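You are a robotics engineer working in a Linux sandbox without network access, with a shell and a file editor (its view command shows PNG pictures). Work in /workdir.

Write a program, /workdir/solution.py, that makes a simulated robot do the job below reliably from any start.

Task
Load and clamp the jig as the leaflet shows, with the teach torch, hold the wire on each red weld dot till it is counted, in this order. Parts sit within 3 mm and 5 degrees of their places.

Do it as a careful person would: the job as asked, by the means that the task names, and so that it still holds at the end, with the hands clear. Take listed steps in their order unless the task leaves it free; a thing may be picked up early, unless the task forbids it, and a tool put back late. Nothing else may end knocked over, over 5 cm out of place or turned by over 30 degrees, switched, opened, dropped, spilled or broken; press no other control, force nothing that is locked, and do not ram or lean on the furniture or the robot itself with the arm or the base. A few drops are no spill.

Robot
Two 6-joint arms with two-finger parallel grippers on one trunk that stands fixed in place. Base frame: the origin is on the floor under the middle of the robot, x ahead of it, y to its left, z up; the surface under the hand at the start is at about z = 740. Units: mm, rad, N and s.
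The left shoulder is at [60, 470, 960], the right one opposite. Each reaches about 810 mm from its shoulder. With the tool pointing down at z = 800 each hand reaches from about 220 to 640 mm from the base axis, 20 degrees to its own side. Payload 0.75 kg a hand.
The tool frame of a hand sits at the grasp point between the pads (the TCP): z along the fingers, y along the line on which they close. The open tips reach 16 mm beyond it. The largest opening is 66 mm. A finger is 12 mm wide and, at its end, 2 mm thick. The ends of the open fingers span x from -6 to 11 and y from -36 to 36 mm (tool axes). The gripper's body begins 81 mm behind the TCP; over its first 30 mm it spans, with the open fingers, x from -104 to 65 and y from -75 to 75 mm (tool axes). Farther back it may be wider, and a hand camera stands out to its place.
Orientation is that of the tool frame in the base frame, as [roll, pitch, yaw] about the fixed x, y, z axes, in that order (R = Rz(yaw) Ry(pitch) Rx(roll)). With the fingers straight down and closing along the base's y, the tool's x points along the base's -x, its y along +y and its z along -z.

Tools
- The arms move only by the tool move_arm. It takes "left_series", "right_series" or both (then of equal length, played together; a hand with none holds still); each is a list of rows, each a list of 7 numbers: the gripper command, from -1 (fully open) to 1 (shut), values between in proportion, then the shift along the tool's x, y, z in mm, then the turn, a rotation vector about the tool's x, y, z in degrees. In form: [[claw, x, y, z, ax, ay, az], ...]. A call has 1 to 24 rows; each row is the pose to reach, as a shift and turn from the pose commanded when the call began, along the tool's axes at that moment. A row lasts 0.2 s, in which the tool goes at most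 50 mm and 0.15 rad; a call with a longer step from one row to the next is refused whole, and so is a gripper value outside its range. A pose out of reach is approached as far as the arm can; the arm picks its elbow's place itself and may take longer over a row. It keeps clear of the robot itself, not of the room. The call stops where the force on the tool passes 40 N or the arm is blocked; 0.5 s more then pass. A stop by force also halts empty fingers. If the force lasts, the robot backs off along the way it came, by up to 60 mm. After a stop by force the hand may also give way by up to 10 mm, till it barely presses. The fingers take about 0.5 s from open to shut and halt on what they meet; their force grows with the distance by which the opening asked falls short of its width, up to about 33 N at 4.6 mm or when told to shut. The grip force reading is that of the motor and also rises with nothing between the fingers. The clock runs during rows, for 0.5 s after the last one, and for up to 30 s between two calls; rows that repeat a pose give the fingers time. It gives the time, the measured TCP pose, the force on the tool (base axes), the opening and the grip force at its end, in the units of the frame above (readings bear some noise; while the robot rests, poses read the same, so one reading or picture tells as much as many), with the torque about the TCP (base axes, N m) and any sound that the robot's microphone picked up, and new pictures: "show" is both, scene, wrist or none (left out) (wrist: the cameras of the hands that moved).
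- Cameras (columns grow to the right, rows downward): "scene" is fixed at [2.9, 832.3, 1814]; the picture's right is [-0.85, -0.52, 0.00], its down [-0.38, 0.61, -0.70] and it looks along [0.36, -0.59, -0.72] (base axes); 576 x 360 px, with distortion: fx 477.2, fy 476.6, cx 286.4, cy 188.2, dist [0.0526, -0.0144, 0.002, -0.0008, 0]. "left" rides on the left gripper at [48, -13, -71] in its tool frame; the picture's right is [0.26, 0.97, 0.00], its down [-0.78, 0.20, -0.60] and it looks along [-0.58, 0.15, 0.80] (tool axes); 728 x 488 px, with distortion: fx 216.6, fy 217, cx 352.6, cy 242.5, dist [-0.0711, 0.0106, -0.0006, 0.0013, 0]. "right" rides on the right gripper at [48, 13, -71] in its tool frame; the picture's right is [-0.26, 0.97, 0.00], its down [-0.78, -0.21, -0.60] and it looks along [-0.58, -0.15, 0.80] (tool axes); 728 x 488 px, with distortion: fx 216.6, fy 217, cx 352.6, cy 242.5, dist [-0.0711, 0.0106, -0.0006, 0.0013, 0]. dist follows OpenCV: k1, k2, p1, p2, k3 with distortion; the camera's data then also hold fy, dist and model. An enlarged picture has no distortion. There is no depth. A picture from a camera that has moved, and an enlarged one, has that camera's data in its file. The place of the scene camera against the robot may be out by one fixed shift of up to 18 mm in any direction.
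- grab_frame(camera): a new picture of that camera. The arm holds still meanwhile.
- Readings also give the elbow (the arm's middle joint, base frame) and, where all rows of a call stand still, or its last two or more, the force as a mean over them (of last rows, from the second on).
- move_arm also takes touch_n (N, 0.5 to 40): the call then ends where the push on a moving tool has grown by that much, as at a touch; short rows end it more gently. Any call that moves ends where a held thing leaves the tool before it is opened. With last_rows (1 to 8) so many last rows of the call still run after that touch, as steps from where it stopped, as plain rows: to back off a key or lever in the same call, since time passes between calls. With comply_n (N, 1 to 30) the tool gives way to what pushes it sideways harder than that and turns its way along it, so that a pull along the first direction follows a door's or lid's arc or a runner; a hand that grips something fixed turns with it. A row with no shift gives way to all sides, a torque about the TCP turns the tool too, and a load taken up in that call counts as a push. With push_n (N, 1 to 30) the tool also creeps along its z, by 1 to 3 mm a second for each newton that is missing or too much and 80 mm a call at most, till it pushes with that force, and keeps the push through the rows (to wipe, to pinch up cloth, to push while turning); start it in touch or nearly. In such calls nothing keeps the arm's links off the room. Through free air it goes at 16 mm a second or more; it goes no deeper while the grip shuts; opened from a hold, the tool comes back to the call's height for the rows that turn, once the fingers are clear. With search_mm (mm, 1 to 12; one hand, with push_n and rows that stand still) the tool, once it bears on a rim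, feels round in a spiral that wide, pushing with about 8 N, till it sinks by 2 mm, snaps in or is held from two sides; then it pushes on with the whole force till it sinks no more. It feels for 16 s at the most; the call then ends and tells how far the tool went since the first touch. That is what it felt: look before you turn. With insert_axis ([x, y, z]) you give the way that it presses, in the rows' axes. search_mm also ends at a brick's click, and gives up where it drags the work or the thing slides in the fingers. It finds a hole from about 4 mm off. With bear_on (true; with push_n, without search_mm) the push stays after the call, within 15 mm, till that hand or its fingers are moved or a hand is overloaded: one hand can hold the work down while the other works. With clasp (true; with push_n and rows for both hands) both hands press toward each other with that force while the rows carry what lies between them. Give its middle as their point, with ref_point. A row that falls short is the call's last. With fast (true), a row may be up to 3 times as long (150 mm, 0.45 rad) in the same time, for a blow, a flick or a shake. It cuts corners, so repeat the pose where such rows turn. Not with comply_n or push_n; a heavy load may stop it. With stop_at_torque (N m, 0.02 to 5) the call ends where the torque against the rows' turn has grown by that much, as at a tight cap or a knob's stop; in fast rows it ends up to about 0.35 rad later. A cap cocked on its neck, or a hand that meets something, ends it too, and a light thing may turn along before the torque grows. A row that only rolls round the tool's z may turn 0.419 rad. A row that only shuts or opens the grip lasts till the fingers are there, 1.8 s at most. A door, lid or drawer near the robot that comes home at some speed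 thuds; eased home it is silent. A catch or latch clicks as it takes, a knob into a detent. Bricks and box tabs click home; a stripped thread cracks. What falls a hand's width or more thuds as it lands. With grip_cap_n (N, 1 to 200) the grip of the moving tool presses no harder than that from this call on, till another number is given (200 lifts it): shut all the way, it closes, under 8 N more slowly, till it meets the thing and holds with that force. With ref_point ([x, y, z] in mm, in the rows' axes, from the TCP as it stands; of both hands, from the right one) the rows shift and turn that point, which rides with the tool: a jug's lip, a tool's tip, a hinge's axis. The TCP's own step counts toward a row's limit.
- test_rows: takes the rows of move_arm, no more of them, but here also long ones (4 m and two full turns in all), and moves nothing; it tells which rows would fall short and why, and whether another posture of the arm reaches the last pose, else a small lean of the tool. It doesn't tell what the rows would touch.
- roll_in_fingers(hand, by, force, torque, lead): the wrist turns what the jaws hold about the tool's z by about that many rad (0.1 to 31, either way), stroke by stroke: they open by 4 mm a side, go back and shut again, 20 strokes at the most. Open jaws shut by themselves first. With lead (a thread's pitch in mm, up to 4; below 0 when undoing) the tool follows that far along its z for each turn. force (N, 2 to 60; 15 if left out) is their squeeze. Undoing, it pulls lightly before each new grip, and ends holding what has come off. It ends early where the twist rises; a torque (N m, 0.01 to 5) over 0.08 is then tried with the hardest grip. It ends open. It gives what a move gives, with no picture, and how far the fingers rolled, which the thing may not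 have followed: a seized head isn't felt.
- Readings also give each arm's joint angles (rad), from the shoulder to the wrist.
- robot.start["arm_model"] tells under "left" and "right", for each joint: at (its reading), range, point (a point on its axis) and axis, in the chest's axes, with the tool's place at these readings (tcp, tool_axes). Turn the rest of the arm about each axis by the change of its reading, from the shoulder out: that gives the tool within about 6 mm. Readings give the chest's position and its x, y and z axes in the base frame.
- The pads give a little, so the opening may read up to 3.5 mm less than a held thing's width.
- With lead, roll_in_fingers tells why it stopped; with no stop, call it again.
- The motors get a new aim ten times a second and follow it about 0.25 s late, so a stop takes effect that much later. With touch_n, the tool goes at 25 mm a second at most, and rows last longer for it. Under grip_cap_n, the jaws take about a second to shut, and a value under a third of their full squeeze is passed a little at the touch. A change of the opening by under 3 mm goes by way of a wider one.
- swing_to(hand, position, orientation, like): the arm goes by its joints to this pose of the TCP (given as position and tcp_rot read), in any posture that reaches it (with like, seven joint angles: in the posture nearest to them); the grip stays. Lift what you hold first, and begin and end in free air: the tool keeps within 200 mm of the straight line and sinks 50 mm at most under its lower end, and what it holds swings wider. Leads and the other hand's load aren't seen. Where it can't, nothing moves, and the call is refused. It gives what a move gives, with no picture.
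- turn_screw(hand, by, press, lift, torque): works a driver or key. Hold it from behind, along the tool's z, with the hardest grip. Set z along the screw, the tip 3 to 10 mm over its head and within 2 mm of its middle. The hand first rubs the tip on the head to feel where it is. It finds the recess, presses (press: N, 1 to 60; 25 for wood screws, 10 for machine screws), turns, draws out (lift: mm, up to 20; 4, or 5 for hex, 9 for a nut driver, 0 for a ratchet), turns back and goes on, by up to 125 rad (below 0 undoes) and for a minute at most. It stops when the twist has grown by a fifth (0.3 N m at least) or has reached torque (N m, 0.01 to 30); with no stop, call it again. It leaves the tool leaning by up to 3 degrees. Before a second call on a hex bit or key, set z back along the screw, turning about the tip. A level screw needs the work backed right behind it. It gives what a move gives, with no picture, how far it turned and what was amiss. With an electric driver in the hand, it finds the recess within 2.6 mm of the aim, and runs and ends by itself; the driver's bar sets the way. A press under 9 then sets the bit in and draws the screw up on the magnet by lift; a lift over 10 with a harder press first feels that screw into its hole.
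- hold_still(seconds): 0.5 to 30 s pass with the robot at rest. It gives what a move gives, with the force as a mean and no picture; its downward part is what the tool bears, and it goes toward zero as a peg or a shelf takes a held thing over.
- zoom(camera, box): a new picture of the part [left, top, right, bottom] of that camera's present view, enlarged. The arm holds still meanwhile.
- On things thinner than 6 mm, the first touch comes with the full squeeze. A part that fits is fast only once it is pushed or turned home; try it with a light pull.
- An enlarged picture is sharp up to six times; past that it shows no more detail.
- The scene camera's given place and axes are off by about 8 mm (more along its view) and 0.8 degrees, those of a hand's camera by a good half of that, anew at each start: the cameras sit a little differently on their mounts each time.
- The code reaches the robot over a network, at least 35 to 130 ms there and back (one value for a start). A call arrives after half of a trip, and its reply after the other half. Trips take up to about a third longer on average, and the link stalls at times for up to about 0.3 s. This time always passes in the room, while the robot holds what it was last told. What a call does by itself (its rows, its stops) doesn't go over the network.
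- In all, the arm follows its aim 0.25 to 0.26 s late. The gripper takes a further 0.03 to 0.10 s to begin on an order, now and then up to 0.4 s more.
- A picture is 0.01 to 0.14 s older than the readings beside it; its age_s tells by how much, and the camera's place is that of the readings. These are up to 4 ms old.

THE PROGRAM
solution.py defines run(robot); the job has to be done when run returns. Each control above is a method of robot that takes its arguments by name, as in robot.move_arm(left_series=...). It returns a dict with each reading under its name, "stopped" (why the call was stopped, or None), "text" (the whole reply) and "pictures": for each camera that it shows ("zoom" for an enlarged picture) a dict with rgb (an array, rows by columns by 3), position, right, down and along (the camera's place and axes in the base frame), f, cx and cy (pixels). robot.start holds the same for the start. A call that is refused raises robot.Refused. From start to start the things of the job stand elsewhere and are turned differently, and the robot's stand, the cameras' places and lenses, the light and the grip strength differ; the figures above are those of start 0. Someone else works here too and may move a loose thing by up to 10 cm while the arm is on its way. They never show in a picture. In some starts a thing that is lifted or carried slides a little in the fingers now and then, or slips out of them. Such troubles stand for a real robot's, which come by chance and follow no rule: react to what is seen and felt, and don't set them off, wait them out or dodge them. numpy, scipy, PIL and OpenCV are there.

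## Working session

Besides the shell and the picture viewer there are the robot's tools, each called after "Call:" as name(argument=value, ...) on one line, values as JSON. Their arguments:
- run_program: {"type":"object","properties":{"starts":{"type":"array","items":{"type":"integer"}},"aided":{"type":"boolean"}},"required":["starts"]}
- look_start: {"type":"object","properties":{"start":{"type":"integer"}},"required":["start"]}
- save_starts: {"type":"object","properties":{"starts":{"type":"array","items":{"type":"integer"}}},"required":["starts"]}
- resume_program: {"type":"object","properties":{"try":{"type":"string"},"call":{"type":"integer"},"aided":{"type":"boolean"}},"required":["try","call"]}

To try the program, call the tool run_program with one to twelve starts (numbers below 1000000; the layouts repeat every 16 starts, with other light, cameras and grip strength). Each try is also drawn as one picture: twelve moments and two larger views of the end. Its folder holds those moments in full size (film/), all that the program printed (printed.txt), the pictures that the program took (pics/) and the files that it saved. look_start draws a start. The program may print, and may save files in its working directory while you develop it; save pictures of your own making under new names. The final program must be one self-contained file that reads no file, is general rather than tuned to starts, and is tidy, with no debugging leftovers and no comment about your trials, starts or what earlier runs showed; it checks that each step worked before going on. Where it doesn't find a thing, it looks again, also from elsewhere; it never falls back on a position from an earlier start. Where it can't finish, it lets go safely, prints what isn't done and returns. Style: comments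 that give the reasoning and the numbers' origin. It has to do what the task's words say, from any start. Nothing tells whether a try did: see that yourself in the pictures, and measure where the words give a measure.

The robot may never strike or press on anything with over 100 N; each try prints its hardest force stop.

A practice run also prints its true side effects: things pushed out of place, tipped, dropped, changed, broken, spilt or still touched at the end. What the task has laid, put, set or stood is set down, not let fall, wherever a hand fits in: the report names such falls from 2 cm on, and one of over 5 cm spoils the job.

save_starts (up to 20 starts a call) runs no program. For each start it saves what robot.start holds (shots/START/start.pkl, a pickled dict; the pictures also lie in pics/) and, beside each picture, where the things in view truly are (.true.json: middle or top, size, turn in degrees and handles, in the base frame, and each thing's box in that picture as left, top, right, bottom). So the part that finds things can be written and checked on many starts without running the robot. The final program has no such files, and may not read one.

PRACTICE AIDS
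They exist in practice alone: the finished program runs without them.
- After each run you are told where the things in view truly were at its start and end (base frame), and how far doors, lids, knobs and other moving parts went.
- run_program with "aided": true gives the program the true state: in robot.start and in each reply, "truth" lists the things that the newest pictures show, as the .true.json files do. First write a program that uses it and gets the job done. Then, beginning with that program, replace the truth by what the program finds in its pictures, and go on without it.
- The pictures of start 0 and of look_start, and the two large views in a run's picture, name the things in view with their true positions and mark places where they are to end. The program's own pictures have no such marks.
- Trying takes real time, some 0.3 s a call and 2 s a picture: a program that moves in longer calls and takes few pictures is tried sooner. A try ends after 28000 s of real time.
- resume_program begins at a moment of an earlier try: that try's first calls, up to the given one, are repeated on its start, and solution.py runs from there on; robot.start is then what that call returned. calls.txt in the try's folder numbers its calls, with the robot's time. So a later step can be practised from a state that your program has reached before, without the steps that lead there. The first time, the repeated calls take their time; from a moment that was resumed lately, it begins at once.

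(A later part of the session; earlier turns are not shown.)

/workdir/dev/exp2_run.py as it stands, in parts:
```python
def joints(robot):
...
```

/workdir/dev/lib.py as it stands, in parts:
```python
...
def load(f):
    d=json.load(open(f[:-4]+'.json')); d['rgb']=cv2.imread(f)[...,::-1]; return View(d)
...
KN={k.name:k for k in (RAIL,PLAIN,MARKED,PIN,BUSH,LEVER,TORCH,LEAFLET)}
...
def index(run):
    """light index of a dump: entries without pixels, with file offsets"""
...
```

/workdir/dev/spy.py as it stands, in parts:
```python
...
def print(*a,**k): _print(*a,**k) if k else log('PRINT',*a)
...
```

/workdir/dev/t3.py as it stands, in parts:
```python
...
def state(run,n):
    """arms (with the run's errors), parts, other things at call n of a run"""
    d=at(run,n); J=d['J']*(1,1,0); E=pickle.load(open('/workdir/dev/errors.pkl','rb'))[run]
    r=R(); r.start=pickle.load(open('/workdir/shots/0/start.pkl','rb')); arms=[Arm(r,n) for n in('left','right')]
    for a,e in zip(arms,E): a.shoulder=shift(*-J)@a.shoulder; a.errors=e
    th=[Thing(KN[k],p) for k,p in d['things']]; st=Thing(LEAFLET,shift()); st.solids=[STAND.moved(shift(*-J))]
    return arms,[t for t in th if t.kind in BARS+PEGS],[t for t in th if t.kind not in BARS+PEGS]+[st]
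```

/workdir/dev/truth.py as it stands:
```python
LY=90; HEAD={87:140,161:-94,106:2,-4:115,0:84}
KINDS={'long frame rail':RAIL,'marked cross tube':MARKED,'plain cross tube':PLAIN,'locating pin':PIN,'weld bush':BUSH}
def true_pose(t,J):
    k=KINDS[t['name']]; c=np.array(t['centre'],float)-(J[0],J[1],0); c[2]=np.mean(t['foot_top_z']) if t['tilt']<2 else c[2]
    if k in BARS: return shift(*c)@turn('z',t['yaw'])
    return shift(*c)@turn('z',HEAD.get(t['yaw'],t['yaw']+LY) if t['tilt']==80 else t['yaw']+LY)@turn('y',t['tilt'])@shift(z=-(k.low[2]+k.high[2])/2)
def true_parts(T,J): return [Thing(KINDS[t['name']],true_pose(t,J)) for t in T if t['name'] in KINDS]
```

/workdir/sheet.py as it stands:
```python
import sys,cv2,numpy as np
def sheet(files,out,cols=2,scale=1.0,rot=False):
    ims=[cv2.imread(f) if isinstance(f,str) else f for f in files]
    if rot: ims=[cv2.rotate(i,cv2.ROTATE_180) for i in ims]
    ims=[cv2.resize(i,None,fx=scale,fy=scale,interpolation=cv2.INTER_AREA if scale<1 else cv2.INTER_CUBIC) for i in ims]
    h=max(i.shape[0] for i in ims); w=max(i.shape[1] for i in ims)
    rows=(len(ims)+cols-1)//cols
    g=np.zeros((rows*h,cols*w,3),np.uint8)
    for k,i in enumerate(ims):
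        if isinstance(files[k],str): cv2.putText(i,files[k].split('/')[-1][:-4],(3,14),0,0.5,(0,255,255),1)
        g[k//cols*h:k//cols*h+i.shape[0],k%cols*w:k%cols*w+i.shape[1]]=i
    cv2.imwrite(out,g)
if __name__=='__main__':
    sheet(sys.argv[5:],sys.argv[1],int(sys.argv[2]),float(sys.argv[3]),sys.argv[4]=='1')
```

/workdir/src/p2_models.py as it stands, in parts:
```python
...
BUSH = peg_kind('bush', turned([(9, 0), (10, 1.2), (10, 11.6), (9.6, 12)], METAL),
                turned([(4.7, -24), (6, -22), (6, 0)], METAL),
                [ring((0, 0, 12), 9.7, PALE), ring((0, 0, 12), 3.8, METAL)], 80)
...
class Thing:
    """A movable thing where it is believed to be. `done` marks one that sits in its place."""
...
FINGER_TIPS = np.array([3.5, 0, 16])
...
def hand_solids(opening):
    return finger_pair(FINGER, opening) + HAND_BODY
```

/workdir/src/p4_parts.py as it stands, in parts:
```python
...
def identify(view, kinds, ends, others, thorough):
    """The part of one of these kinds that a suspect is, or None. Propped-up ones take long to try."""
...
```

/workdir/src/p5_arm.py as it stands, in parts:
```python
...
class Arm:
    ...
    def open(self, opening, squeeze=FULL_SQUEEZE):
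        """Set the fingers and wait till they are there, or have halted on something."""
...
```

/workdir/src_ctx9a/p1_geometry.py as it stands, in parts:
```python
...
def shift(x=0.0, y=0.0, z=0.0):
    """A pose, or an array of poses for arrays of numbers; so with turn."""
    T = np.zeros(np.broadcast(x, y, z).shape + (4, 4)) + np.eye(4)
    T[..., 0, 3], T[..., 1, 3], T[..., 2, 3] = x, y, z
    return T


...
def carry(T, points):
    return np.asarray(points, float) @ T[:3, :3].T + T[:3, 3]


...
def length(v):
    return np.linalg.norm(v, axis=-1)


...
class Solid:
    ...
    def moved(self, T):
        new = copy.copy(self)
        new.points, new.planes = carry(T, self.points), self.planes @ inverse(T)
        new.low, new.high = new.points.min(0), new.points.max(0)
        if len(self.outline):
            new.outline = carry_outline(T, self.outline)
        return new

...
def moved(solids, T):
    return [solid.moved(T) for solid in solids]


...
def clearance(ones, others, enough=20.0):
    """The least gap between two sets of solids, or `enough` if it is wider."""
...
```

```bash
cd /workdir/dev; cat > moves.py <<'EOF'
"""true moves of parts in an aided run that the program did not intend (not near the fingers as held)"""
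from lib import *
for run in sys.argv[1:]:
    last={}; print(run)
    for e in index(run):
        if not e['truth'] or e['tag']=='zoom': continue
        for t in e['truth']:
            if t['name'] not in KINDS: continue
            c=np.array(t['centre'])-e['J']*(1,1,0); k=KINDS[t['name']]; mid=(0,0,(k.low[2]+k.high[2])/2)
            bel=[carry(p,mid) for n,p in e['things'] if KN[n] is k]; seen=last.setdefault(k.name,[])
            if e['n']>70 and min([length(c-b) for b in bel+seen],default=99)>7: print('  ',e['n'],e['tag'],e['side'],k.name,c,t['tilt'])
            seen.append(c)
EOF
python moves.py 017_start114 017_start115 017_start110 016_start102 016_start103 016_start107 016_start109 016_start111 016_start101; ../dev/lg 017_start114 | cut -c1-120 | grep MOVE | head -30
```

```text
017_start114
   151 check_grip left marked tube [  0. 117. 802.] 5
   427 examine right bush [-204.  -48.  749.] 80
017_start115
   125 look_at left rail [214. 110. 752.] 0
   189 look_at left rail [194. 111. 752.] 0
017_start110
   472 look_at right pin [174. -76. 748.] 82
016_start102
   152 check_grip left rail [-58.  -2. 787.] 8
016_start103
016_start107
016_start109
   79 check_grip left rail [ 88. 241. 970.] 89
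016_start111
   280 examine left marked tube [-82. 284. 752.] 0
016_start101
   129 check_grip left rail [-58.   2. 788.] 9
55 MOVE bush [62 -37 780] tilt 0 r-20 -> [-165 -150 764] cost 8
76 MOVE rail [-12 212 752] tilt 0 l-48@-45 -> [58 0 768] cost 13
106 MOVE rail [-5 263 752] tilt 0 l-48@-45 -> [-58 0 768] cost 9
135 MOVE marked tube [200 264 752] tilt 0 l-10@0 -> [0 118 768] cost 5
164 MOVE marked tube [1 114 787] tilt 1 l-11@-0 -> [0 118 768] cost 1
184 MOVE plain tube [87 399 752] tilt 0 l-0@0 -> [-165 135 752] cost 10
203 MOVE plain tube [-165 135 752] tilt 0 r+20@0 -> [0 0 768] cost 2
244 MOVE marked tube [-139 405 752] tilt 0 l+10@0 -> [-180 120 752] cost 10
265 MOVE marked tube [-180 120 752] tilt 0 r+10@0 -> [0 -118 768] cost 2
301 MOVE pin [192 -133 777] tilt 0 r-42 -> [0 118 784] cost 3
325 MOVE pin [3 121 819] tilt 1 r-42 -> [0 118 784] cost 2
340 MOVE pin [-152 -394 777] tilt 0 r+20 -> [0 0 784] cost 1
370 MOVE pin [94 -429 777] tilt 0 r-10 -> [0 -118 784] cost 1
396 MOVE bush [165 -89 764] tilt 0 r-42 -> [58 82 784] cost 5
425 MOVE bush [-173 -92 764] tilt 0 r+20 -> [-58 82 784] cost 2
429 MOVE bush [-200 -53 750] tilt 80 r-48 -> [-58 82 784] cost 7
455 MOVE bush [20 -289 750] tilt 80 r-105 -> [-180 -90 750] cost 18
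463 MOVE bush [19 -289 750] tilt 80 r-105 -> [-180 -90 750] cost 18
484 MOVE bush [-165 -150 764] tilt 0 r+10 -> [58 -82 784] cost 1
512 MOVE bush [-180 -90 750] tilt 80 r+42 -> [-58 -82 784] cost 5
```

```bash
cd /workdir/dev; cat > tmp2.py <<'EOF'
from lib import *
r='017_start114'; prev=None
for e in index(r):
    for t in e['truth']:
        c=np.array(t['centre'])-e['J']*(1,1,0)
        if t['name']=='weld bush' and c[0]<-140 and -120<c[1]<0 and e['n']<430: print(e['n'],c[:2],t['tilt'],end='; ') if e['tag']!='zoom' and e['n']>250 else 0
b=Thing(BUSH,shift(-173,-92,764)); print()
for nm,n,aim0,q0,aims,q,held,F,pose in pickle.load(open(f'/workdir/runs/{r}/joints.pkl','rb')):
    if 395<n<430: print(n,carry(pose,FINGER_TIPS).round(),round(clearance(moved(hand_solids(66),pose),b.solids,99)),end='; ')
EOF
python tmp2.py; ls ../runs/017_start114; grep -i -E "moved|someone|slip" ../runs/017_start114/*.txt | head
```

```text
259 [-173.  -93.] 0; 269 [-173.  -93.] 0; 287 [-173.  -93.] 0; 295 [-173.  -93.] 0; 300 [-173.  -93.] 0; 304 [-173.  -93.] 0; 315 [-173.  -93.] 0; 323 [-173.  -93.] 0; 328 [-173.  -93.] 0; 334 [-173.  -93.] 0; 339 [-173.  -93.] 0; 342 [-173.  -93.] 0; 356 [-173.  -93.] 0; 364 [-173.  -93.] 0; 369 [-173.  -93.] 0; 373 [-173.  -93.] 0; 384 [-173.  -93.] 0; 390 [-173.  -93.] 0; 395 [-173.  -93.] 0; 399 [-173.  -93.] 0; 414 [-173.  -93.] 0; 419 [-173.  -93.] 0; 424 [-173.  -93.] 0; 427 [-204.  -48.] 80; 
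398 [166. -89. 816.] 99; 399 [166. -89. 816.] 99; 401 [167. -89. 816.] 99; 402 [165. -88. 788.] 99; 403 [165. -88. 786.] 99; 404 [169. -85. 795.] 99; 405 [168. -86. 795.] 99; 406 [166. -89. 765.] 99; 407 [169. -87. 769.] 99; 408 [167. -86. 769.] 99; 409 [167. -86. 770.] 99; 410 [167. -86. 770.] 99; 411 [167. -86. 813.] 99; 412 [ 59.  84. 839.] 99; 413 [ 61.  84. 829.] 99; 414 [ 60.  84. 829.] 99; 416 [ 61.  84. 818.] 99; 417 [ 59.  83. 814.] 99; 418 [ 59.  84. 800.] 99; 419 [ 59.  84. 800.] 99; 421 [ 60.  85. 787.] 99; 422 [ 60.  85. 787.] 99; 423 [ 60.  87. 832.] 99; 424 [ 59.  87. 834.] 99; 426 [-173.  -88.  817.] 35; 427 [-173.  -88.  817.] 34; calls.txt
dump.pkl
film
film.png
index.pkl
joints.pkl
log.txt
pics
printed.txt
solution.py
```

```bash
cd /workdir/dev; export OMP_NUM_THREADS=1 OPENBLAS_NUM_THREADS=1; (timeout 500 python mock.py 0 L 2>&1 | tail -5; tail -12 /tmp/mock0/log.txt | cut -c1-160) & (timeout 500 python t3.py 0 3 4 8 9 12 14 2>&1 | cut -c1-260); wait; cat ../src/pa_torch.py
```

```text
0 c(8)r-10 c(7)r-0 ra(16)l+42@45 ra(9)l+42@45 ma(1)l-10 pl(10)l-0,r+20 ma(10)l-0,r+10 pi(3)r-42 pi(2)r+35 pi(1)r-10 bu(3)l-28 bu(2)r+20 bu(2)r+10 bu(2)r-10 13
3 c(7)r-0 ra(31)l+28@60 ra(9)l-48@-45 ma(1)l+10 pl(10)l-0,r+20 ma(11)l-0,r+10 pi(5)r-42 pi(1)r+20 pi(1)r-0 bu(3)l-28 bu(2)r+20 bu(2)r+10 bu(2)r-10 15
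4 c(7)r-0 ra(20)l+42@45,r-0 ra(9)l+42@45 ma(6)l-35 pl(9)l-0,r-0 ma(9)l-0,r-0 pi(2)r+35 pi(1)r-0 pi(2)r-35 bu(2)r+20 bu(1)r-0 bu(2)r-10 bu(1)r-10 13
8 c(7)r-0 c(10)r-35 ra(12)l-48@-45 ra(9)l+20@60 ma(1)l-10 pl(12)l+10@10,r+20 ma(10)l+10,r+10 pi(3)r-42 pi(1)r+20 pi(4)r-42 bu(6)r-42 bu(2)r+20 bu(2)r-20 bu(2)r+10 14
9 c(7)r-10 ra(6)r-0 ra(9)l-48@-45 ma(3)r+28 pl(12)l+20@10,r-0 ma(17)l-35@-25,r+20 pi(8)r+35 pi(1)r-20 pi(0)r-0 bu(3)r-35 bu(1)r-10 bu(2)r-0 bu(1)r-0 17
12 c(7)r-0 c(7)r+10 c(7)l+20 ra(20)l-0,r-28@-60 ra(11)l-48@-45 ma(10)l+28 pl(10)l-0,r+20 ma(12)l+28,r-20 pi(3)r-42 pi(1)r-20 pi(1)r-0 bu(4)r+42 bu(2)r-20 bu(3)r-28 bu(1)r-0 23
14 c(7)l-20 ra(12)l+20@60 ra(1)l-0 ma(1)l-0 pl(3)l-10 ma(12)l-20,r+10 pi(25)r-55,l+55 pi(2)r+35 pi(1)r+10 bu(11)l+35 bu(1)l-0 bu(3)r-28 bu(1)r-10 24
end [0, 0, 0, 0, 0, 0, 0, 0, 0, 0, 0, 0] 1089
[683 206]  count s -1 [-2.9 -3.5 -4.3]
[687 207]  grip c(- 0.0) 0.90/2 mv 0.0 [   0.31 -257.11  915.5 ] 
[688 207]  wire [129.62  -0.77 145.15] [129.8   -0.6  145.02] 0.83/73
[691 207]  count s -1 [ 1.37 -3.13 -0.72]
[693 207]  count s -1 [ 0.93 -3.28 -1.93]
[695 207]  count s -1 [ 0.48 -3.43 -3.13]
[697 207]  count s -1 [ 0.02 -3.58 -4.33]
[698 207] PRINT Stopped: only 0 dots are counted.
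[703 208]  grip c(0.63 0.1) 0.89/2 mv 0.1 [  39.98 -345.13  892.98] 
[708 209] TORCH seen c(0.67 0.1) 0.89 [-0.02 -0.16 -2.94  0.51 -0.06 -0.01] 
[709 209] PRINT Not done: teaching the weld dots.
[709 209] END 1088.700000000001 [70  4] 208 695 MB


# ------------------------------------------------------------------ teaching the dots

DOTS = np.array([(x * DOT, y * 117.5, FRAME) for x, y in ((-1, -1), (1, -1), (1, 1), (-1, 1))])
# Once the jig is shut, the teach unit shows 'POINTS n/4'. These are the points of its display about
# the 'n/4', 1 mm apart, and the strokes of its digits, in mm to the right and down.
DISPLAY = combinations([365], range(-220, -290, -1), range(855, 805, -1)).T
DIGITS = [[(6, 1), (3, 3), (2, 10), (3, 17), (6, 18), (10, 17), (11, 10), (10, 3), (6, 1)],
          [(2, 5), (7, 1), (7, 18), (2, 18), (12, 18)],
          [(2, 5), (4, 1), (9, 1), (11, 6), (2, 16), (2, 18), (12, 18)],
          [(2, 4), (4, 1), (9, 1), (11, 6), (6, 9), (11, 12), (10, 18), (4, 18), (1, 15)],
          [(10, 18), (10, 1), (8, 1), (1, 14), (13, 14)]]


def seen_count(cell, camera, view):
    """The count that a camera now sees on the teach unit, or -1 if it sees none."""
    view = cell.enlarge(camera, view, DISPLAY)
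    face, scores = sample(view.rgb, view.project(DISPLAY))[:, 1].reshape(70, 50).T, []
    for digit in DIGITS:
        strokes = [np.add(digit, 3), np.array([(19, 22), (23, 3)]), np.add(DIGITS[4], (25, 3))]
        text = cv2.GaussianBlur(cv2.polylines(np.zeros((26, 43), np.float32), strokes, False, 1, 2), (0, 0), 1)
        whole, first = (cv2.matchTemplate(face[:, :end], text[:, :end], cv2.TM_CCOEFF_NORMED) for end in (None, -25))
        scores.append(np.minimum(whole, first).max())
    return np.argmax(scores) if max(scores) > 0.8 else -1  # the right digit scores 0.9, others 0.75 at most


def read_count(cell, arm):
    """How many dots the teach unit has counted. The arm or the leaflet may hide it from the scene camera."""
    count = seen_count(cell, 'scene', cell.scene)
    for y, yaw in ((-200, -78), (-280, -68)):  # from here the hand's camera sees it beside the fingers
        if count < 0:
            cell.travel(arm, arm.joints_for(shift(-30, y, 1000) @ turn('z', yaw) @ hold(0, 0, 0)))
            count = max(seen_count(cell, 'scene', cell.scene), seen_count(cell, arm.name, cell.look(arm)))
    if count < 0:
        raise Trouble('the teach unit shows no count')
    return count


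def plan_torch(arm, obstacles):
    """The grip on the torch, and its pose at each dot.

    The nozzle points down but some 25 degrees off plumb, as it does from a level handle: the arm
    then reaches farther, and the wire slides less when the handle gives way between the pads.
    """
    along, lean = combinations((-10, 0, 10), range(-14, 29, 7))
    grips, body = hold(along, -4, lean), TORCH.solids + moved(finger_pair(FINGER, 28), hold(0, -4, 0))
    yaw, slant = combinations(range(-170, 11, 6), range(18, 43, 3))
    poses = shift(*DOTS.T)[:, None] @ turn('z', yaw) @ turn('y', slant) @ inverse(WIRE)
    tall = [solid for solid in obstacles if solid.high[2] > FRAME + 5]
    gaps = np.array([[clearance(moved(body, pose), tall) for pose in row] for row in poses])
    awkward = np.where(gaps > 6, 3 - gaps / 7, np.inf) + (yaw / 120) ** 2 + ((slant - 25) / 10) ** 2
    plans = []
    for grip, offset in zip(grips, along):
        tool = TORCH_AT_REST @ grip
        # The wrist must not take the long way round, which would wind the cable about the hand.
        rolls = (arm.joints_for(poses @ grip) - arm.joints_for(tool))[..., [3, 5]].sum(-1)
        costs = reach_cost(arm, poses @ grip, 25) + awkward + np.where(abs(rolls + yaw) < 120, 0, np.inf)
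        cost = reach_cost(arm, tool[None])[0] + crowding(tool, 38, obstacles) + (offset / 10) ** 2
        plans.append((cost + costs.min(1).sum() / 2, grip, poses[range(len(DOTS)), costs.argmin(1)]))
    cost, grip, poses = min(plans, key=lambda plan: plan[0])
    if np.isinf(cost):
        raise Trouble('the torch cannot be brought to all dots')
    return grip, poses


def see_torch_at_rest(cell, arm):
    fit = measure(cell.look(arm), TORCH, TORCH_AT_REST, cell.obstacles(cell.torch), TORCH_AT_REST,
                  sigmas(4, 3, 3, 3, 2, 1))
    if fit.share < SURE or length(fit.step[1:3]) > 8 or length(fit.step[3:]) > 15:
        raise Trouble('the torch is not seen in its rest')
    cell.torch.put(fit.pose)


def take_torch(cell, arm, grip):
    torch = cell.torch
    hover(cell, arm, TORCH_AT_REST @ grip)
    see_torch_at_rest(cell, arm)
    grasp(arm, torch.pose @ grip, 28, cell.obstacles(torch))
    arm.take(torch, torch.pose)
    rise(arm, 35)
    check_grip(cell, arm)


def grip_at_wire(cell, arm):
    """The grip, put right at the wire, which is out of the hand camera's view.

    The flat pads keep the wire about midway between them, and the scene camera mostly sees the nozzle.
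    """
    wire = inverse(arm.grip) @ WIRE
    wire = arm.pose @ shift(y=-wire[1, 3]) @ wire
    close = cell.enlarge('scene', cell.scene, carry(wire, NOZZLE.corners))
    fit = measure(close, NOZZLE, wire, cell.obstacles() + moved(hand_solids(arm.gap), arm.pose), wire,
                  sigmas(2.5, 2.5, 2.5, 0.5, 0.5, 0.1))
    return WIRE @ inverse(fit.pose if fit.share > 0.5 and len(fit.contour) > 35 else wire) @ arm.pose


def touch_dot(cell, arm, pose, count):
    """Hold the wire on a dot, pressing a little more each time, and tell whether the count has risen."""
    cell.travel(arm, arm.joints_for(shift(z=20) @ pose @ arm.grip))
    check_grip(cell, arm)
    grip = grip_at_wire(cell, arm)
    tool, wire = pose @ grip, [carry(inverse(grip), WIRE[:3, 3])]
    # The shoulder alone brings it down, 1 mm for this turn; friction keeps the other joints as aimed.
    down, counted = np.array([0, 0.1, 0, 0, 0, 0]), False
    arm.reach(arm.pose_at(arm.joints_for(tool) - 4 * down), (0.8, 1.8), wire)
    for _ in range(7):
        arm.goal = arm.q
        path = subdivide([arm.q, arm.q + (1.5 + max(arm.miss(tool, wire)[1], 0)) * down], 0.06)
        arm.follow(path + path[-1:] * 6)  # with the call's end, 1.5 s at rest; the unit asks for 1 s
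        depth = -arm.miss(tool, wire)[1]
        counted = depth > 0 and seen_count(cell, 'scene', cell.scene) > count
        if counted or depth > 4:
            break
    rise(arm, 20)
    return counted or read_count(cell, arm) > count


def return_torch(cell, arm):
    # The cable has been dragged across the rest. A high bow round its outer side lifts it out of the forks.
    for way in ((0, -120, 200), (80, -60, 130), (0, 0, 35)):
        cell.travel(arm, arm.joints_for(shift(*way) @ TORCH_AT_REST @ arm.grip))
    check_grip(cell, arm)
    arm.reach(shift(z=22) @ TORCH_AT_REST @ arm.grip, (1.5, 4))
    arm.slide(shift(z=-3) @ TORCH_AT_REST @ arm.grip, 4, free=False)
    arm.let_go()
    arm.open(46)
    rise(arm, 45)
    see_torch_at_rest(cell, arm)


def teach_dots(cell):
    arm = cell.nearest_arm(cell.torch.place)
    grip, poses = plan_torch(arm, cell.obstacles(cell.torch))
    for count in range(read_count(cell, arm), len(DOTS)):
        # Where aiming at its middle does not count, the aim goes round it.
        for aside in [(0, 0, 0)] * 2 + list(3 * circle(6)):
            try:
                if not arm.held:
                    take_torch(cell, arm, grip)
                if touch_dot(cell, arm, shift(*aside) @ poses[count], count):
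                    break
            except Trouble as error:
                print('Trying again: %s.' % error)
                if not arm.held:
                    recover(cell)
        else:
            raise Trouble('only %d dots are counted' % count)


# ------------------------------------------------------------------ the job

def tidy_up(cell):
    for arm in cell.arms:
        if arm.held is cell.torch:
            return_torch(cell, arm)


def clear_hands(cell):
    recover(cell)
    cell.park(*cell.arms)


def succeeds(step, cell):
    try:
        step(cell)
        return True
    except (Trouble, cell.robot.Refused) as error:
        print('Stopped: %s.' % error)
        return False


def run(robot):
    cell = Cell(robot)
    steps = [(Cell.find_jig, 'finding the jig'), (load_jig, 'loading the jig'),
             (shut_clamps, 'shutting the clamps'), (teach_dots, 'teaching the weld dots')]
    while steps and succeeds(steps[0][0], cell):
        steps.pop(0)
    # These are done however far the job has got.
    steps += [step for step in ((tidy_up, 'putting the torch back'), (clear_hands, 'taking the hands clear'))
              if not succeeds(step[0], cell)]
    print('Not done: %s.' % ', '.join(name for _, name in steps) if steps
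          else 'The jig is loaded and clamped, and all four dots are counted.')
```

```bash
cd /workdir && dev/build full
```

```text
(no output)
```

Call:
run_program(starts=[116,117,121,122,126,128,129], aided=true)

```text
start 116: the program ran to its end; ended at 1023 s after 506 calls; force stops 0; side effects: none; picture: runs/018_start116/film.png
truly, at the start (base frame, mm): long frame rail middle [517.0, 77.0, 752.0], turned 2.0 degrees; long frame rail middle [473.0, 147.0, 752.0], turned 2.0 degrees; marked cross tube middle [321.0, 211.0, 752.0], turned 19.0 degrees; plain cross tube middle [564.0, 249.0, 752.0], turned -167.0 degrees; marked cross tube middle [440.0, 273.0, 752.0], turned 133.0 degrees; weld bush middle [414.0, -544.0, 758.0], turned 75.0 degrees; weld bush middle [439.0, -139.0, 774.0], turned -126.0 degrees; weld bush middle [336.0, -238.0, 758.0], turned 171.0 degrees; weld bush middle [483.0, -423.0, 758.0], turned -104.0 degrees; locating pin middle [515.0, -375.0, 772.0], turned -90.0 degrees; locating pin middle [723.0, -385.0, 769.0], turned 179.0 degrees; locating pin middle [676.0, -205.0, 769.0], turned 116.0 degrees; teach torch middle [495.0, -485.0, 816.0], turned -180.0 degrees; small weld jig middle [480.0, -140.0, 770.0], turned -90.0 degrees; first jig toggle clamp middle [358.0, -98.0, 795.0], turned to 100.0 degrees (shut 0.0, open 100.0); second jig toggle clamp middle [358.0, -182.0, 795.0], turned to 100.0 degrees (shut 0.0, open 100.0)
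truly, at the end (base frame, mm): long frame rail middle [538.0, -140.0, 768.0], turned 90.0 degrees; long frame rail middle [423.0, -140.0, 768.0], turned -90.0 degrees; marked cross tube middle [481.0, -22.0, 768.0], turned -180.0 degrees; plain cross tube middle [480.0, -140.0, 768.0], turned 180.0 degrees; marked cross tube middle [481.0, -258.0, 768.0], turned 180.0 degrees; weld bush middle [316.0, -48.0, 758.0], turned 42.0 degrees; weld bush middle [336.0, -238.0, 758.0], turned 171.0 degrees; weld bush middle [483.0, -423.0, 758.0], turned -104.0 degrees; locating pin middle [515.0, -375.0, 772.0], turned -90.0 degrees; locating pin middle [480.0, -139.0, 773.0], turned -48.0 degrees; locating pin middle [480.0, -22.0, 773.0], turned 170.0 degrees; teach torch middle [495.0, -485.0, 816.0], turned -180.0 degrees; small weld jig middle [480.0, -140.0, 770.0], turned -90.0 degrees; second jig toggle clamp middle [358.0, -182.0, 795.0], turned to 100.0 degrees (shut 0.0, open 100.0); first jig toggle clamp middle [358.0, -98.0, 795.0], turned to 100.0 degrees (shut 0.0, open 100.0)
truly, parts that move: first jig toggle clamp turns from 0 (shut) to 100 (open) degrees: 100 at the start, 100 to 100 on the way, 100 at the end; second jig toggle clamp turns from 0 (shut) to 100 (open) degrees: 100 at the start, 100 to 100 on the way, 100 at the end; fourth jig toggle clamp turns from 0 (shut) to 100 (open) degrees: 100 at the start, 100 to 100 on the way, 100 at the end; third jig toggle clamp turns from 0 (shut) to 100 (open) degrees: 100 at the start, 100 to 100 on the way, 100 at the end

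start 117: the program ran to its end; ended at 1255 s after 785 calls; force stops 0; side effects: none; picture: runs/018_start117/film.png
truly, at the start (base frame, mm): long frame rail middle [457.0, 127.0, 752.0], turned -6.0 degrees; long frame rail middle [390.0, 187.0, 752.0], turned -1.0 degrees; marked cross tube middle [479.0, 287.0, 752.0], turned -15.0 degrees; plain cross tube middle [324.0, 325.0, 752.0], turned -16.0 degrees; marked cross tube middle [618.0, 257.0, 752.0], turned -77.0 degrees; weld bush middle [536.0, -473.0, 758.0], turned 7.0 degrees; weld bush middle [339.0, 20.0, 774.0], turned 135.0 degrees; weld bush middle [365.0, -236.0, 774.0], turned 65.0 degrees; weld bush middle [298.0, -196.0, 758.0], turned 173.0 degrees; locating pin middle [638.0, -309.0, 769.0], turned 20.0 degrees; locating pin middle [335.0, -541.0, 769.0], turned 180.0 degrees; locating pin middle [611.0, 21.0, 769.0], turned -156.0 degrees; teach torch middle [445.0, -435.0, 816.0], turned -180.0 degrees; small weld jig middle [430.0, -90.0, 770.0], turned -90.0 degrees; first jig toggle clamp middle [308.0, -48.0, 795.0], turned to 100.0 degrees (shut 0.0, open 100.0); second jig toggle clamp middle [308.0, -132.0, 795.0], turned to 100.0 degrees (shut 0.0, open 100.0)
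truly, at the end (base frame, mm): long frame rail middle [487.0, -90.0, 768.0], turned -90.0 degrees; long frame rail middle [373.0, -90.0, 768.0], turned 90.0 degrees; marked cross tube middle [430.0, 27.0, 768.0], turned -180.0 degrees; plain cross tube middle [430.0, -90.0, 768.0], turned 0.0 degrees; marked cross tube middle [431.0, -208.0, 768.0], turned -180.0 degrees; weld bush middle [373.0, -172.0, 775.0], turned 91.0 degrees; weld bush middle [487.0, -9.0, 775.0], turned -120.0 degrees; weld bush middle [488.0, -173.0, 775.0], turned 35.0 degrees; locating pin middle [430.0, -90.0, 773.0], turned 109.0 degrees; locating pin middle [430.0, -208.0, 773.0], turned -117.0 degrees; locating pin middle [430.0, 27.0, 773.0], turned 145.0 degrees; teach torch middle [447.0, -436.0, 816.0], turned -178.0 degrees; small weld jig middle [430.0, -90.0, 770.0], turned -90.0 degrees; second jig toggle clamp middle [339.0, -132.0, 815.0], turned to -0.0 degrees (shut 0.0, open 100.0); first jig toggle clamp middle [339.0, -48.0, 815.0], turned to -0.0 degrees (shut 0.0, open 100.0)
truly, parts that move: first jig toggle clamp turns from 0 (shut) to 100 (open) degrees: 100 at the start, -0 to 100 on the way, -0 at the end; second jig toggle clamp turns from 0 (shut) to 100 (open) degrees: 100 at the start, -0 to 100 on the way, -0 at the end; fourth jig toggle clamp turns from 0 (shut) to 100 (open) degrees: 100 at the start, -0 to 100 on the way, -0 at the end; third jig toggle clamp turns from 0 (shut) to 100 (open) degrees: 100 at the start, 0.1 to 100 on the way, 0.1 at the end

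start 121: the program ran to its end; ended at 1109 s after 649 calls; force stops 1, the hardest at 40 N; side effects: none; picture: runs/018_start121/film.png
truly, at the start (base frame, mm): long frame rail middle [319.0, -128.0, 752.0], turned 95.0 degrees; long frame rail middle [405.0, 316.0, 752.0], turned -139.0 degrees; marked cross tube middle [627.0, 55.0, 752.0], turned 100.0 degrees; plain cross tube middle [609.0, 253.0, 752.0], turned -130.0 degrees; marked cross tube middle [383.0, 74.0, 752.0], turned 17.0 degrees; weld bush middle [492.0, -128.0, 774.0], turned -112.0 degrees; weld bush middle [383.0, -218.0, 774.0], turned -131.0 degrees; weld bush middle [684.0, -224.0, 758.0], turned -121.0 degrees; weld bush middle [333.0, -302.0, 758.0], turned -15.0 degrees; locating pin middle [643.0, -77.0, 769.0], turned 149.0 degrees; locating pin middle [621.0, -244.0, 769.0], turned 50.0 degrees; locating pin middle [539.0, -329.0, 769.0], turned -98.0 degrees; teach torch middle [495.0, -485.0, 816.0], turned -180.0 degrees; small weld jig middle [480.0, -140.0, 770.0], turned -90.0 degrees; first jig toggle clamp middle [358.0, -98.0, 795.0], turned to 99.6 degrees (shut 0.0, open 100.0); second jig toggle clamp middle [358.0, -182.0, 795.0], turned to 99.6 degrees (shut 0.0, open 100.0)
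truly, at the end (base frame, mm): long frame rail middle [538.0, -139.0, 768.0], turned 90.0 degrees; long frame rail middle [423.0, -139.0, 768.0], turned -90.0 degrees; marked cross tube middle [480.0, -258.0, 768.0], turned 0.0 degrees; plain cross tube middle [480.0, -140.0, 768.0], turned -180.0 degrees; marked cross tube middle [480.0, -23.0, 768.0], turned 0.0 degrees; weld bush middle [422.0, -58.0, 775.0], turned -139.0 degrees; weld bush middle [538.0, -221.0, 775.0], turned 135.0 degrees; weld bush middle [538.0, -57.0, 775.0], turned -65.0 degrees; weld bush middle [423.0, -221.0, 775.0], turned 10.0 degrees; locating pin middle [480.0, -22.0, 773.0], turned 124.0 degrees; locating pin middle [480.0, -140.0, 773.0], turned 112.0 degrees; locating pin middle [480.0, -258.0, 773.0], turned -169.0 degrees; teach torch middle [496.0, -485.0, 816.0], turned -179.0 degrees; small weld jig middle [480.0, -140.0, 770.0], turned -90.0 degrees; second jig toggle clamp middle [389.0, -182.0, 815.0], turned to -0.0 degrees (shut 0.0, open 100.0); first jig toggle clamp middle [389.0, -98.0, 815.0], turned to -0.0 degrees (shut 0.0, open 100.0)
truly, parts that move: first jig toggle clamp turns from 0 (shut) to 100 (open) degrees: 99.6 at the start, -0 to 100 on the way, -0 at the end; second jig toggle clamp turns from 0 (shut) to 100 (open) degrees: 99.6 at the start, -0 to 100 on the way, -0 at the end; third jig toggle clamp turns from 0 (shut) to 100 (open) degrees: 100 at the start, -0 to 100 on the way, -0 at the end; fourth jig toggle clamp turns from 0 (shut) to 100 (open) degrees: 100 at the start, 0.2 to 100 on the way, 0.2 at the end

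start 122: the program ran to its end; ended at 1372 s after 731 calls; force stops 0; side effects: none; picture: runs/018_start122/film.png
truly, at the start (base frame, mm): long frame rail middle [413.0, 328.0, 752.0], turned 176.0 degrees; long frame rail middle [500.0, 419.0, 752.0], turned -7.0 degrees; marked cross tube middle [582.0, 548.0, 752.0], turned 147.0 degrees; plain cross tube middle [379.0, 536.0, 752.0], turned -8.0 degrees; marked cross tube middle [290.0, 439.0, 752.0], turned 83.0 degrees; weld bush middle [575.0, 34.0, 749.0], turned 106.0 degrees; weld bush middle [483.0, 6.0, 774.0], turned -50.0 degrees; weld bush middle [486.0, 54.0, 774.0], turned 66.0 degrees; weld bush middle [495.0, 191.0, 774.0], turned -92.0 degrees; locating pin middle [541.0, -178.0, 769.0], turned -98.0 degrees; locating pin middle [597.0, 4.0, 769.0], turned -119.0 degrees; locating pin middle [625.0, -59.0, 769.0], turned 62.0 degrees; teach torch middle [445.0, -235.0, 816.0], turned -180.0 degrees; small weld jig middle [430.0, 110.0, 770.0], turned -90.0 degrees; first jig toggle clamp middle [308.0, 152.0, 795.0], turned to 100.0 degrees (shut 0.0, open 100.0); second jig toggle clamp middle [308.0, 68.0, 795.0], turned to 100.0 degrees (shut 0.0, open 100.0)
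truly, at the end (base frame, mm): long frame rail middle [487.0, 110.0, 768.0], turned -90.0 degrees; long frame rail middle [373.0, 110.0, 768.0], turned -90.0 degrees; marked cross tube middle [430.0, -8.0, 768.0], turned 180.0 degrees; plain cross tube middle [430.0, 110.0, 768.0], turned 0.0 degrees; marked cross tube middle [430.0, 228.0, 768.0], turned 180.0 degrees; weld bush middle [373.0, 28.0, 775.0], turned 24.0 degrees; weld bush middle [373.0, 191.0, 775.0], turned 53.0 degrees; weld bush middle [487.0, 192.0, 775.0], turned -99.0 degrees; weld bush middle [487.0, 27.0, 775.0], turned 81.0 degrees; locating pin middle [430.0, -7.0, 773.0], turned 61.0 degrees; locating pin middle [430.0, 227.0, 773.0], turned -11.0 degrees; locating pin middle [430.0, 110.0, 773.0], turned 109.0 degrees; teach torch middle [446.0, -235.0, 816.0], turned -179.0 degrees; small weld jig middle [430.0, 110.0, 770.0], turned -90.0 degrees; first jig toggle clamp middle [339.0, 152.0, 815.0], turned to -0.0 degrees (shut 0.0, open 100.0); second jig toggle clamp middle [339.0, 68.0, 815.0], turned to -0.0 degrees (shut 0.0, open 100.0)
truly, parts that move: first jig toggle clamp turns from 0 (shut) to 100 (open) degrees: 100 at the start, -0 to 100 on the way, -0 at the end; second jig toggle clamp turns from 0 (shut) to 100 (open) degrees: 100 at the start, -0 to 100 on the way, -0 at the end; third jig toggle clamp turns from 0 (shut) to 100 (open) degrees: 100 at the start, -0 to 100 on the way, -0 at the end; fourth jig toggle clamp turns from 0 (shut) to 100 (open) degrees: 100 at the start, -0 to 100 on the way, -0 at the end

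start 126: the program ran to its end; ended at 1119 s after 654 calls; force stops 0; side effects: none; picture: runs/018_start126/film.png
truly, at the start (base frame, mm): long frame rail middle [580.0, 461.0, 752.0], turned -163.0 degrees; long frame rail middle [548.0, 321.0, 752.0], turned 171.0 degrees; marked cross tube middle [386.0, 470.0, 752.0], turned 135.0 degrees; plain cross tube middle [310.0, 194.0, 752.0], turned -56.0 degrees; marked cross tube middle [359.0, 325.0, 752.0], turned -140.0 degrees; weld bush middle [516.0, 53.0, 774.0], turned -45.0 degrees; weld bush middle [344.0, -77.0, 758.0], turned -180.0 degrees; weld bush middle [325.0, 49.0, 758.0], turned -48.0 degrees; weld bush middle [590.0, 67.0, 774.0], turned 61.0 degrees; locating pin middle [325.0, -234.0, 769.0], turned 102.0 degrees; locating pin middle [666.0, -41.0, 769.0], turned -123.0 degrees; teach torch middle [495.0, -285.0, 816.0], turned -180.0 degrees; small weld jig middle [480.0, 60.0, 770.0], turned -90.0 degrees; second jig toggle clamp middle [358.0, 18.0, 795.0], turned to 100.0 degrees (shut 0.0, open 100.0); first jig toggle clamp middle [358.0, 102.0, 795.0], turned to 100.0 degrees (shut 0.0, open 100.0); fourth jig toggle clamp middle [602.0, 18.0, 795.0], turned to 100.0 degrees (shut 0.0, open 100.0)
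truly, at the end (base frame, mm): long frame rail middle [423.0, 61.0, 768.0], turned 90.0 degrees; long frame rail middle [537.0, 60.0, 768.0], turned 90.0 degrees; marked cross tube middle [480.0, -58.0, 768.0], turned 0.0 degrees; plain cross tube middle [480.0, 60.0, 768.0], turned -180.0 degrees; marked cross tube middle [480.0, 177.0, 768.0], turned -180.0 degrees; weld bush middle [422.0, -21.0, 775.0], turned -2.0 degrees; weld bush middle [537.0, -22.0, 775.0], turned -150.0 degrees; weld bush middle [423.0, 142.0, 775.0], turned -172.0 degrees; weld bush middle [537.0, 142.0, 775.0], turned 42.0 degrees; locating pin middle [480.0, 60.0, 773.0], turned -117.0 degrees; locating pin middle [480.0, -58.0, 773.0], turned -39.0 degrees; locating pin middle [480.0, 177.0, 773.0], turned 96.0 degrees; teach torch middle [499.0, -285.0, 818.0], turned -178.0 degrees; small weld jig middle [480.0, 60.0, 770.0], turned -90.0 degrees; first jig toggle clamp middle [389.0, 102.0, 815.0], turned to -0.0 degrees (shut 0.0, open 100.0); second jig toggle clamp middle [389.0, 18.0, 815.0], turned to -0.0 degrees (shut 0.0, open 100.0)
truly, parts that move: second jig toggle clamp turns from 0 (shut) to 100 (open) degrees: 100 at the start, -0 to 100 on the way, -0 at the end; first jig toggle clamp turns from 0 (shut) to 100 (open) degrees: 100 at the start, -0 to 100 on the way, -0 at the end; fourth jig toggle clamp turns from 0 (shut) to 100 (open) degrees: 100 at the start, -0 to 100 on the way, -0 at the end; third jig toggle clamp turns from 0 (shut) to 100 (open) degrees: 100 at the start, -0 to 100 on the way, -0 at the end

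start 128: the program ran to its end; ended at 1334 s after 729 calls; force stops 1, the hardest at 40 N; side effects: none; picture: runs/018_start128/film.png
truly, at the start (base frame, mm): long frame rail middle [646.0, 216.0, 752.0], turned -90.0 degrees; long frame rail middle [463.0, 341.0, 752.0], turned -78.0 degrees; marked cross tube middle [348.0, 248.0, 752.0], turned 48.0 degrees; plain cross tube middle [373.0, 371.0, 752.0], turned 76.0 degrees; marked cross tube middle [570.0, 405.0, 752.0], turned -43.0 degrees; weld bush middle [405.0, -86.0, 774.0], turned 90.0 degrees; weld bush middle [453.0, -456.0, 758.0], turned 53.0 degrees; weld bush middle [427.0, -127.0, 774.0], turned -12.0 degrees; weld bush middle [310.0, -319.0, 758.0], turned 92.0 degrees; locating pin middle [517.0, -456.0, 769.0], turned -117.0 degrees; locating pin middle [664.0, -200.0, 769.0], turned -30.0 degrees; locating pin middle [511.0, -237.0, 769.0], turned -41.0 degrees; teach torch middle [495.0, -385.0, 816.0], turned -180.0 degrees; small weld jig middle [480.0, -40.0, 770.0], turned -90.0 degrees; first jig toggle clamp middle [358.0, 2.0, 795.0], turned to 100.0 degrees (shut 0.0, open 100.0); second jig toggle clamp middle [358.0, -82.0, 795.0], turned to 100.0 degrees (shut 0.0, open 100.0)
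truly, at the end (base frame, mm): long frame rail middle [537.0, -41.0, 768.0], turned -90.0 degrees; long frame rail middle [423.0, -40.0, 768.0], turned -90.0 degrees; marked cross tube middle [480.0, 77.0, 768.0], turned -180.0 degrees; plain cross tube middle [480.0, -40.0, 768.0], turned -180.0 degrees; marked cross tube middle [480.0, -157.0, 768.0], turned -180.0 degrees; weld bush middle [537.0, 41.0, 775.0], turned 99.0 degrees; weld bush middle [423.0, -121.0, 775.0], turned 117.0 degrees; weld bush middle [422.0, 42.0, 775.0], turned 173.0 degrees; weld bush middle [538.0, -122.0, 775.0], turned -143.0 degrees; locating pin middle [480.0, -157.0, 773.0], turned 58.0 degrees; locating pin middle [480.0, -40.0, 773.0], turned 44.0 degrees; locating pin middle [480.0, 77.0, 773.0], turned 97.0 degrees; teach torch middle [495.0, -386.0, 816.0], turned -178.0 degrees; small weld jig middle [480.0, -40.0, 770.0], turned -90.0 degrees; second jig toggle clamp middle [389.0, -82.0, 815.0], turned to -0.0 degrees (shut 0.0, open 100.0); first jig toggle clamp middle [389.0, 2.0, 815.0], turned to -0.0 degrees (shut 0.0, open 100.0)
truly, parts that move: first jig toggle clamp turns from 0 (shut) to 100 (open) degrees: 100 at the start, -0 to 100 on the way, -0 at the end; second jig toggle clamp turns from 0 (shut) to 100 (open) degrees: 100 at the start, -0 to 100 on the way, -0 at the end; fourth jig toggle clamp turns from 0 (shut) to 100 (open) degrees: 100 at the start, -0 to 100 on the way, -0 at the end; third jig toggle clamp turns from 0 (shut) to 100 (open) degrees: 100 at the start, -0 to 100 on the way, -0 at the end

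start 129: the program ran to its end; ended at 1474 s after 881 calls; force stops 4, the hardest at 40 N; side effects: none; picture: runs/018_start129/film.png
truly, at the start (base frame, mm): long frame rail middle [583.0, 271.0, 752.0], turned 23.0 degrees; long frame rail middle [483.0, 82.0, 752.0], turned 1.0 degrees; marked cross tube middle [393.0, 156.0, 752.0], turned 50.0 degrees; plain cross tube middle [452.0, 15.0, 752.0], turned -13.0 degrees; marked cross tube middle [603.0, 169.0, 752.0], turned 9.0 degrees; weld bush middle [524.0, -615.0, 758.0], turned -160.0 degrees; weld bush middle [575.0, -218.0, 774.0], turned -69.0 degrees; weld bush middle [477.0, -245.0, 774.0], turned -41.0 degrees; weld bush middle [536.0, -150.0, 765.0], turned 87.0 degrees; locating pin middle [369.0, -471.0, 769.0], turned -47.0 degrees; locating pin middle [608.0, -629.0, 769.0], turned 36.0 degrees; locating pin middle [699.0, -281.0, 769.0], turned 69.0 degrees; teach torch middle [545.0, -535.0, 816.0], turned -180.0 degrees; small weld jig middle [530.0, -190.0, 770.0], turned -90.0 degrees; first jig toggle clamp middle [408.0, -148.0, 795.0], turned to 100.0 degrees (shut 0.0, open 100.0); second jig toggle clamp middle [408.0, -232.0, 795.0], turned to 100.0 degrees (shut 0.0, open 100.0)
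truly, at the end (base frame, mm): long frame rail middle [473.0, -190.0, 768.0], turned 90.0 degrees; long frame rail middle [588.0, -190.0, 768.0], turned 90.0 degrees; marked cross tube middle [531.0, -308.0, 768.0], turned 0.0 degrees; plain cross tube middle [530.0, -190.0, 768.0], turned -180.0 degrees; marked cross tube middle [530.0, -73.0, 768.0], turned 180.0 degrees; weld bush middle [473.0, -272.0, 775.0], turned -71.0 degrees; weld bush middle [472.0, -108.0, 775.0], turned -174.0 degrees; weld bush middle [588.0, -273.0, 775.0], turned -148.0 degrees; weld bush middle [587.0, -109.0, 775.0], turned 23.0 degrees; locating pin middle [530.0, -190.0, 773.0], turned 93.0 degrees; locating pin middle [530.0, -308.0, 773.0], turned -117.0 degrees; locating pin middle [530.0, -73.0, 773.0], turned 126.0 degrees; teach torch middle [581.0, -618.0, 760.0], turned -158.0 degrees; small weld jig middle [530.0, -190.0, 770.0], turned -90.0 degrees; second jig toggle clamp middle [439.0, -232.0, 815.0], turned to -0.0 degrees (shut 0.0, open 100.0); first jig toggle clamp middle [439.0, -148.0, 815.0], turned to -0.0 degrees (shut 0.0, open 100.0)
truly, parts that move: first jig toggle clamp turns from 0 (shut) to 100 (open) degrees: 100 at the start, -0 to 100 on the way, -0 at the end; second jig toggle clamp turns from 0 (shut) to 100 (open) degrees: 100 at the start, -0 to 100 on the way, -0 at the end; fourth jig toggle clamp turns from 0 (shut) to 100 (open) degrees: 100 at the start, -0 to 100 on the way, -0 at the end; third jig toggle clamp turns from 0 (shut) to 100 (open) degrees: 100 at the start, -0 to 100 on the way, -0 at the end
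```

```bash
cd /workdir; for s in 116 117 121 122 126 128 129; do echo "== $s"; dev/lg 018_start$s | cut -c1-130 | grep -E '!!|PRINT|FAILED|NONE|DRAG' | grep -v click | sed 's/the force on the tool passed its limit at/F/; s/PRINT //; s/Trying again/TA/' | tr '\n' ';' ; echo; done; dev/lg 018_start129 | cut -c1-170 | tail -32
```

```text
== 116
388 PUT FAILED;505 Stopped: no picture shows the next pin.;506 Not done: loading the jig, shutting the clamps, teaching the weld dots.;
== 117
120 TA: the rail is not where it was.;785 The jig is loaded and clamped, and all four dots are counted.;
== 121
131 !! stopped in row 4 (left hand): F 40 N ;171 TA: the plain tube is not where it was.;649 The jig is loaded and clamped, and all four dots are counted.;
== 122
218 TA: the marked tube is not where it was.;309 PUT FAILED;349 PUT FAILED;415 MOVE bush [150 -76 750] tilt 80 NONE;438 MOVE bush [150 -76 750] tilt 80 NONE;438 DRAG right [152.1 -72.3 759.4] [152.8 -106.3 759.4];457 MOVE bush [151 -83 750] tilt 80 NONE;457 DRAG right [147.3 -79.1 754.3] [148.1 -113.1 754.3];497 PUT FAILED;513 !! right hand out of reach, approached as far as the arm can: row 4 (row 4: the arm would meet the robot's body; short by 6.0 ;514 !! right hand out of reach, approached as far as the arm can: row 1 (row 1: the arm would meet the robot's body; short by 5.0 ;515 !! right hand out of reach, approached as far as the arm can: row 1 (row 1: the arm would meet the robot's body; short by 4.0 ;516 !! right hand out of reach, approached as far as the arm can: row 1 (row 1: the arm would meet the robot's body; short by 3.0 ;517 !! right hand out of reach, approached as far as the arm can: row 1 (row 1: the arm would meet the robot's body; short by 3.0 ;730 The jig is loaded and clamped, and all four dots are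 counted.;
== 126
199 TA: the marked tube is not where it was.;654 The jig is loaded and clamped, and all four dots are counted.;
== 128
77 TA: the fingers shut to 0 mm instead of 20.;131 PUT FAILED;141 PUT FAILED;432 TA: the bush is not where it was.;720 !! stopped in row 3 (right hand): F 40 N ;729 The jig is loaded and clamped, and all four dots are counted.;
== 129
230 TA: the marked tube is not where it was.;314 PUT FAILED;565 PUT FAILED;873 !! stopped in row 4 (right hand): F 40 N ;874 !! stopped in row 5 (right hand): F 40 N ;875 !! stopped in row 6 (right hand): F 40 N ;876 !! stopped in row 6 (right hand): F 40 N ;876 Stopped: the right arm does not get through: stopped in row 6 (right hand): F 40;881 Not done: putting the torch back.;
811 count s 2 [-1 4.5 -5.6]
813 count s 2 [-.7 4.6 -5.8]
815 count s 2 [-.6 3.6 -7.7]
817 count s 2 [.2 4.2 11.6]
820 grip c(0.76 0.1) 0.68/110 mv 2.2 [-26.1 -12.2 908.8] 
821 wire [167.4 -1.4 96.3] [166.7 .5 93.5] 0.72/73
825 count s 2 [-2.3 4.9 -4.7]
827 count s 2 [-2.7 5.2 -5.8]
829 count s 2 [-3.1 4 -8.1]
831 count s 2 [-4.3 4.4 10]
834 grip c(0.79 0.1) 0.68/2 mv 2.4 [-26.3 -14.8 907.5] 
835 wire [169.1 -1.2 92.8] [168.1 1.6 89.7] 0.69/72
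840 count s 2 [-6 1.2 -5.4]
842 count s 2 [-5.8 1.2 -5.6]
844 count s 2 [-5.3 1.5 -5.8]
846 count s 2 [-5.2 1.4 -6.2]
848 count s 2 [-5.5 -.3 -9]
850 count s 2 [-5.3 -2.2 12.7]
853 grip c(0.79 0.3) 0.71/2 mv 3.7 [-27 -18.6 906.4] 
854 wire [172.1 0 86.5] [171 .5 83.5] 0.72/73
859 count s 3 [-1.6 -.9 -3.5]
863 grip c(0.82 0.1) 0.71/110 mv 2.9 [-17.3 -22.3 913.3] 
864 wire [171.2 .8 90.1] [171.3 -.4 87.9] 0.69/72
869 count s 4 [1.9 -.4 -3.9]
873 !! stopped in row 4 (right hand): the force on the tool passed its limit at 40 N 
874 !! stopped in row 5 (right hand): the force on the tool passed its limit at 40 N 
875 !! stopped in row 6 (right hand): the force on the tool passed its limit at 40 N 
876 !! stopped in row 6 (right hand): the force on the tool passed its limit at 40 N 
876 PRINT Stopped: the right arm does not get through: stopped in row 6 (right hand): the force on the tool passed its limit at 40 N (the readings are from after the stop
881 PRINT Not done: putting the torch back.
881 END 1473.8 [41 22 13 5 3 1 1] 163 423 MB
```

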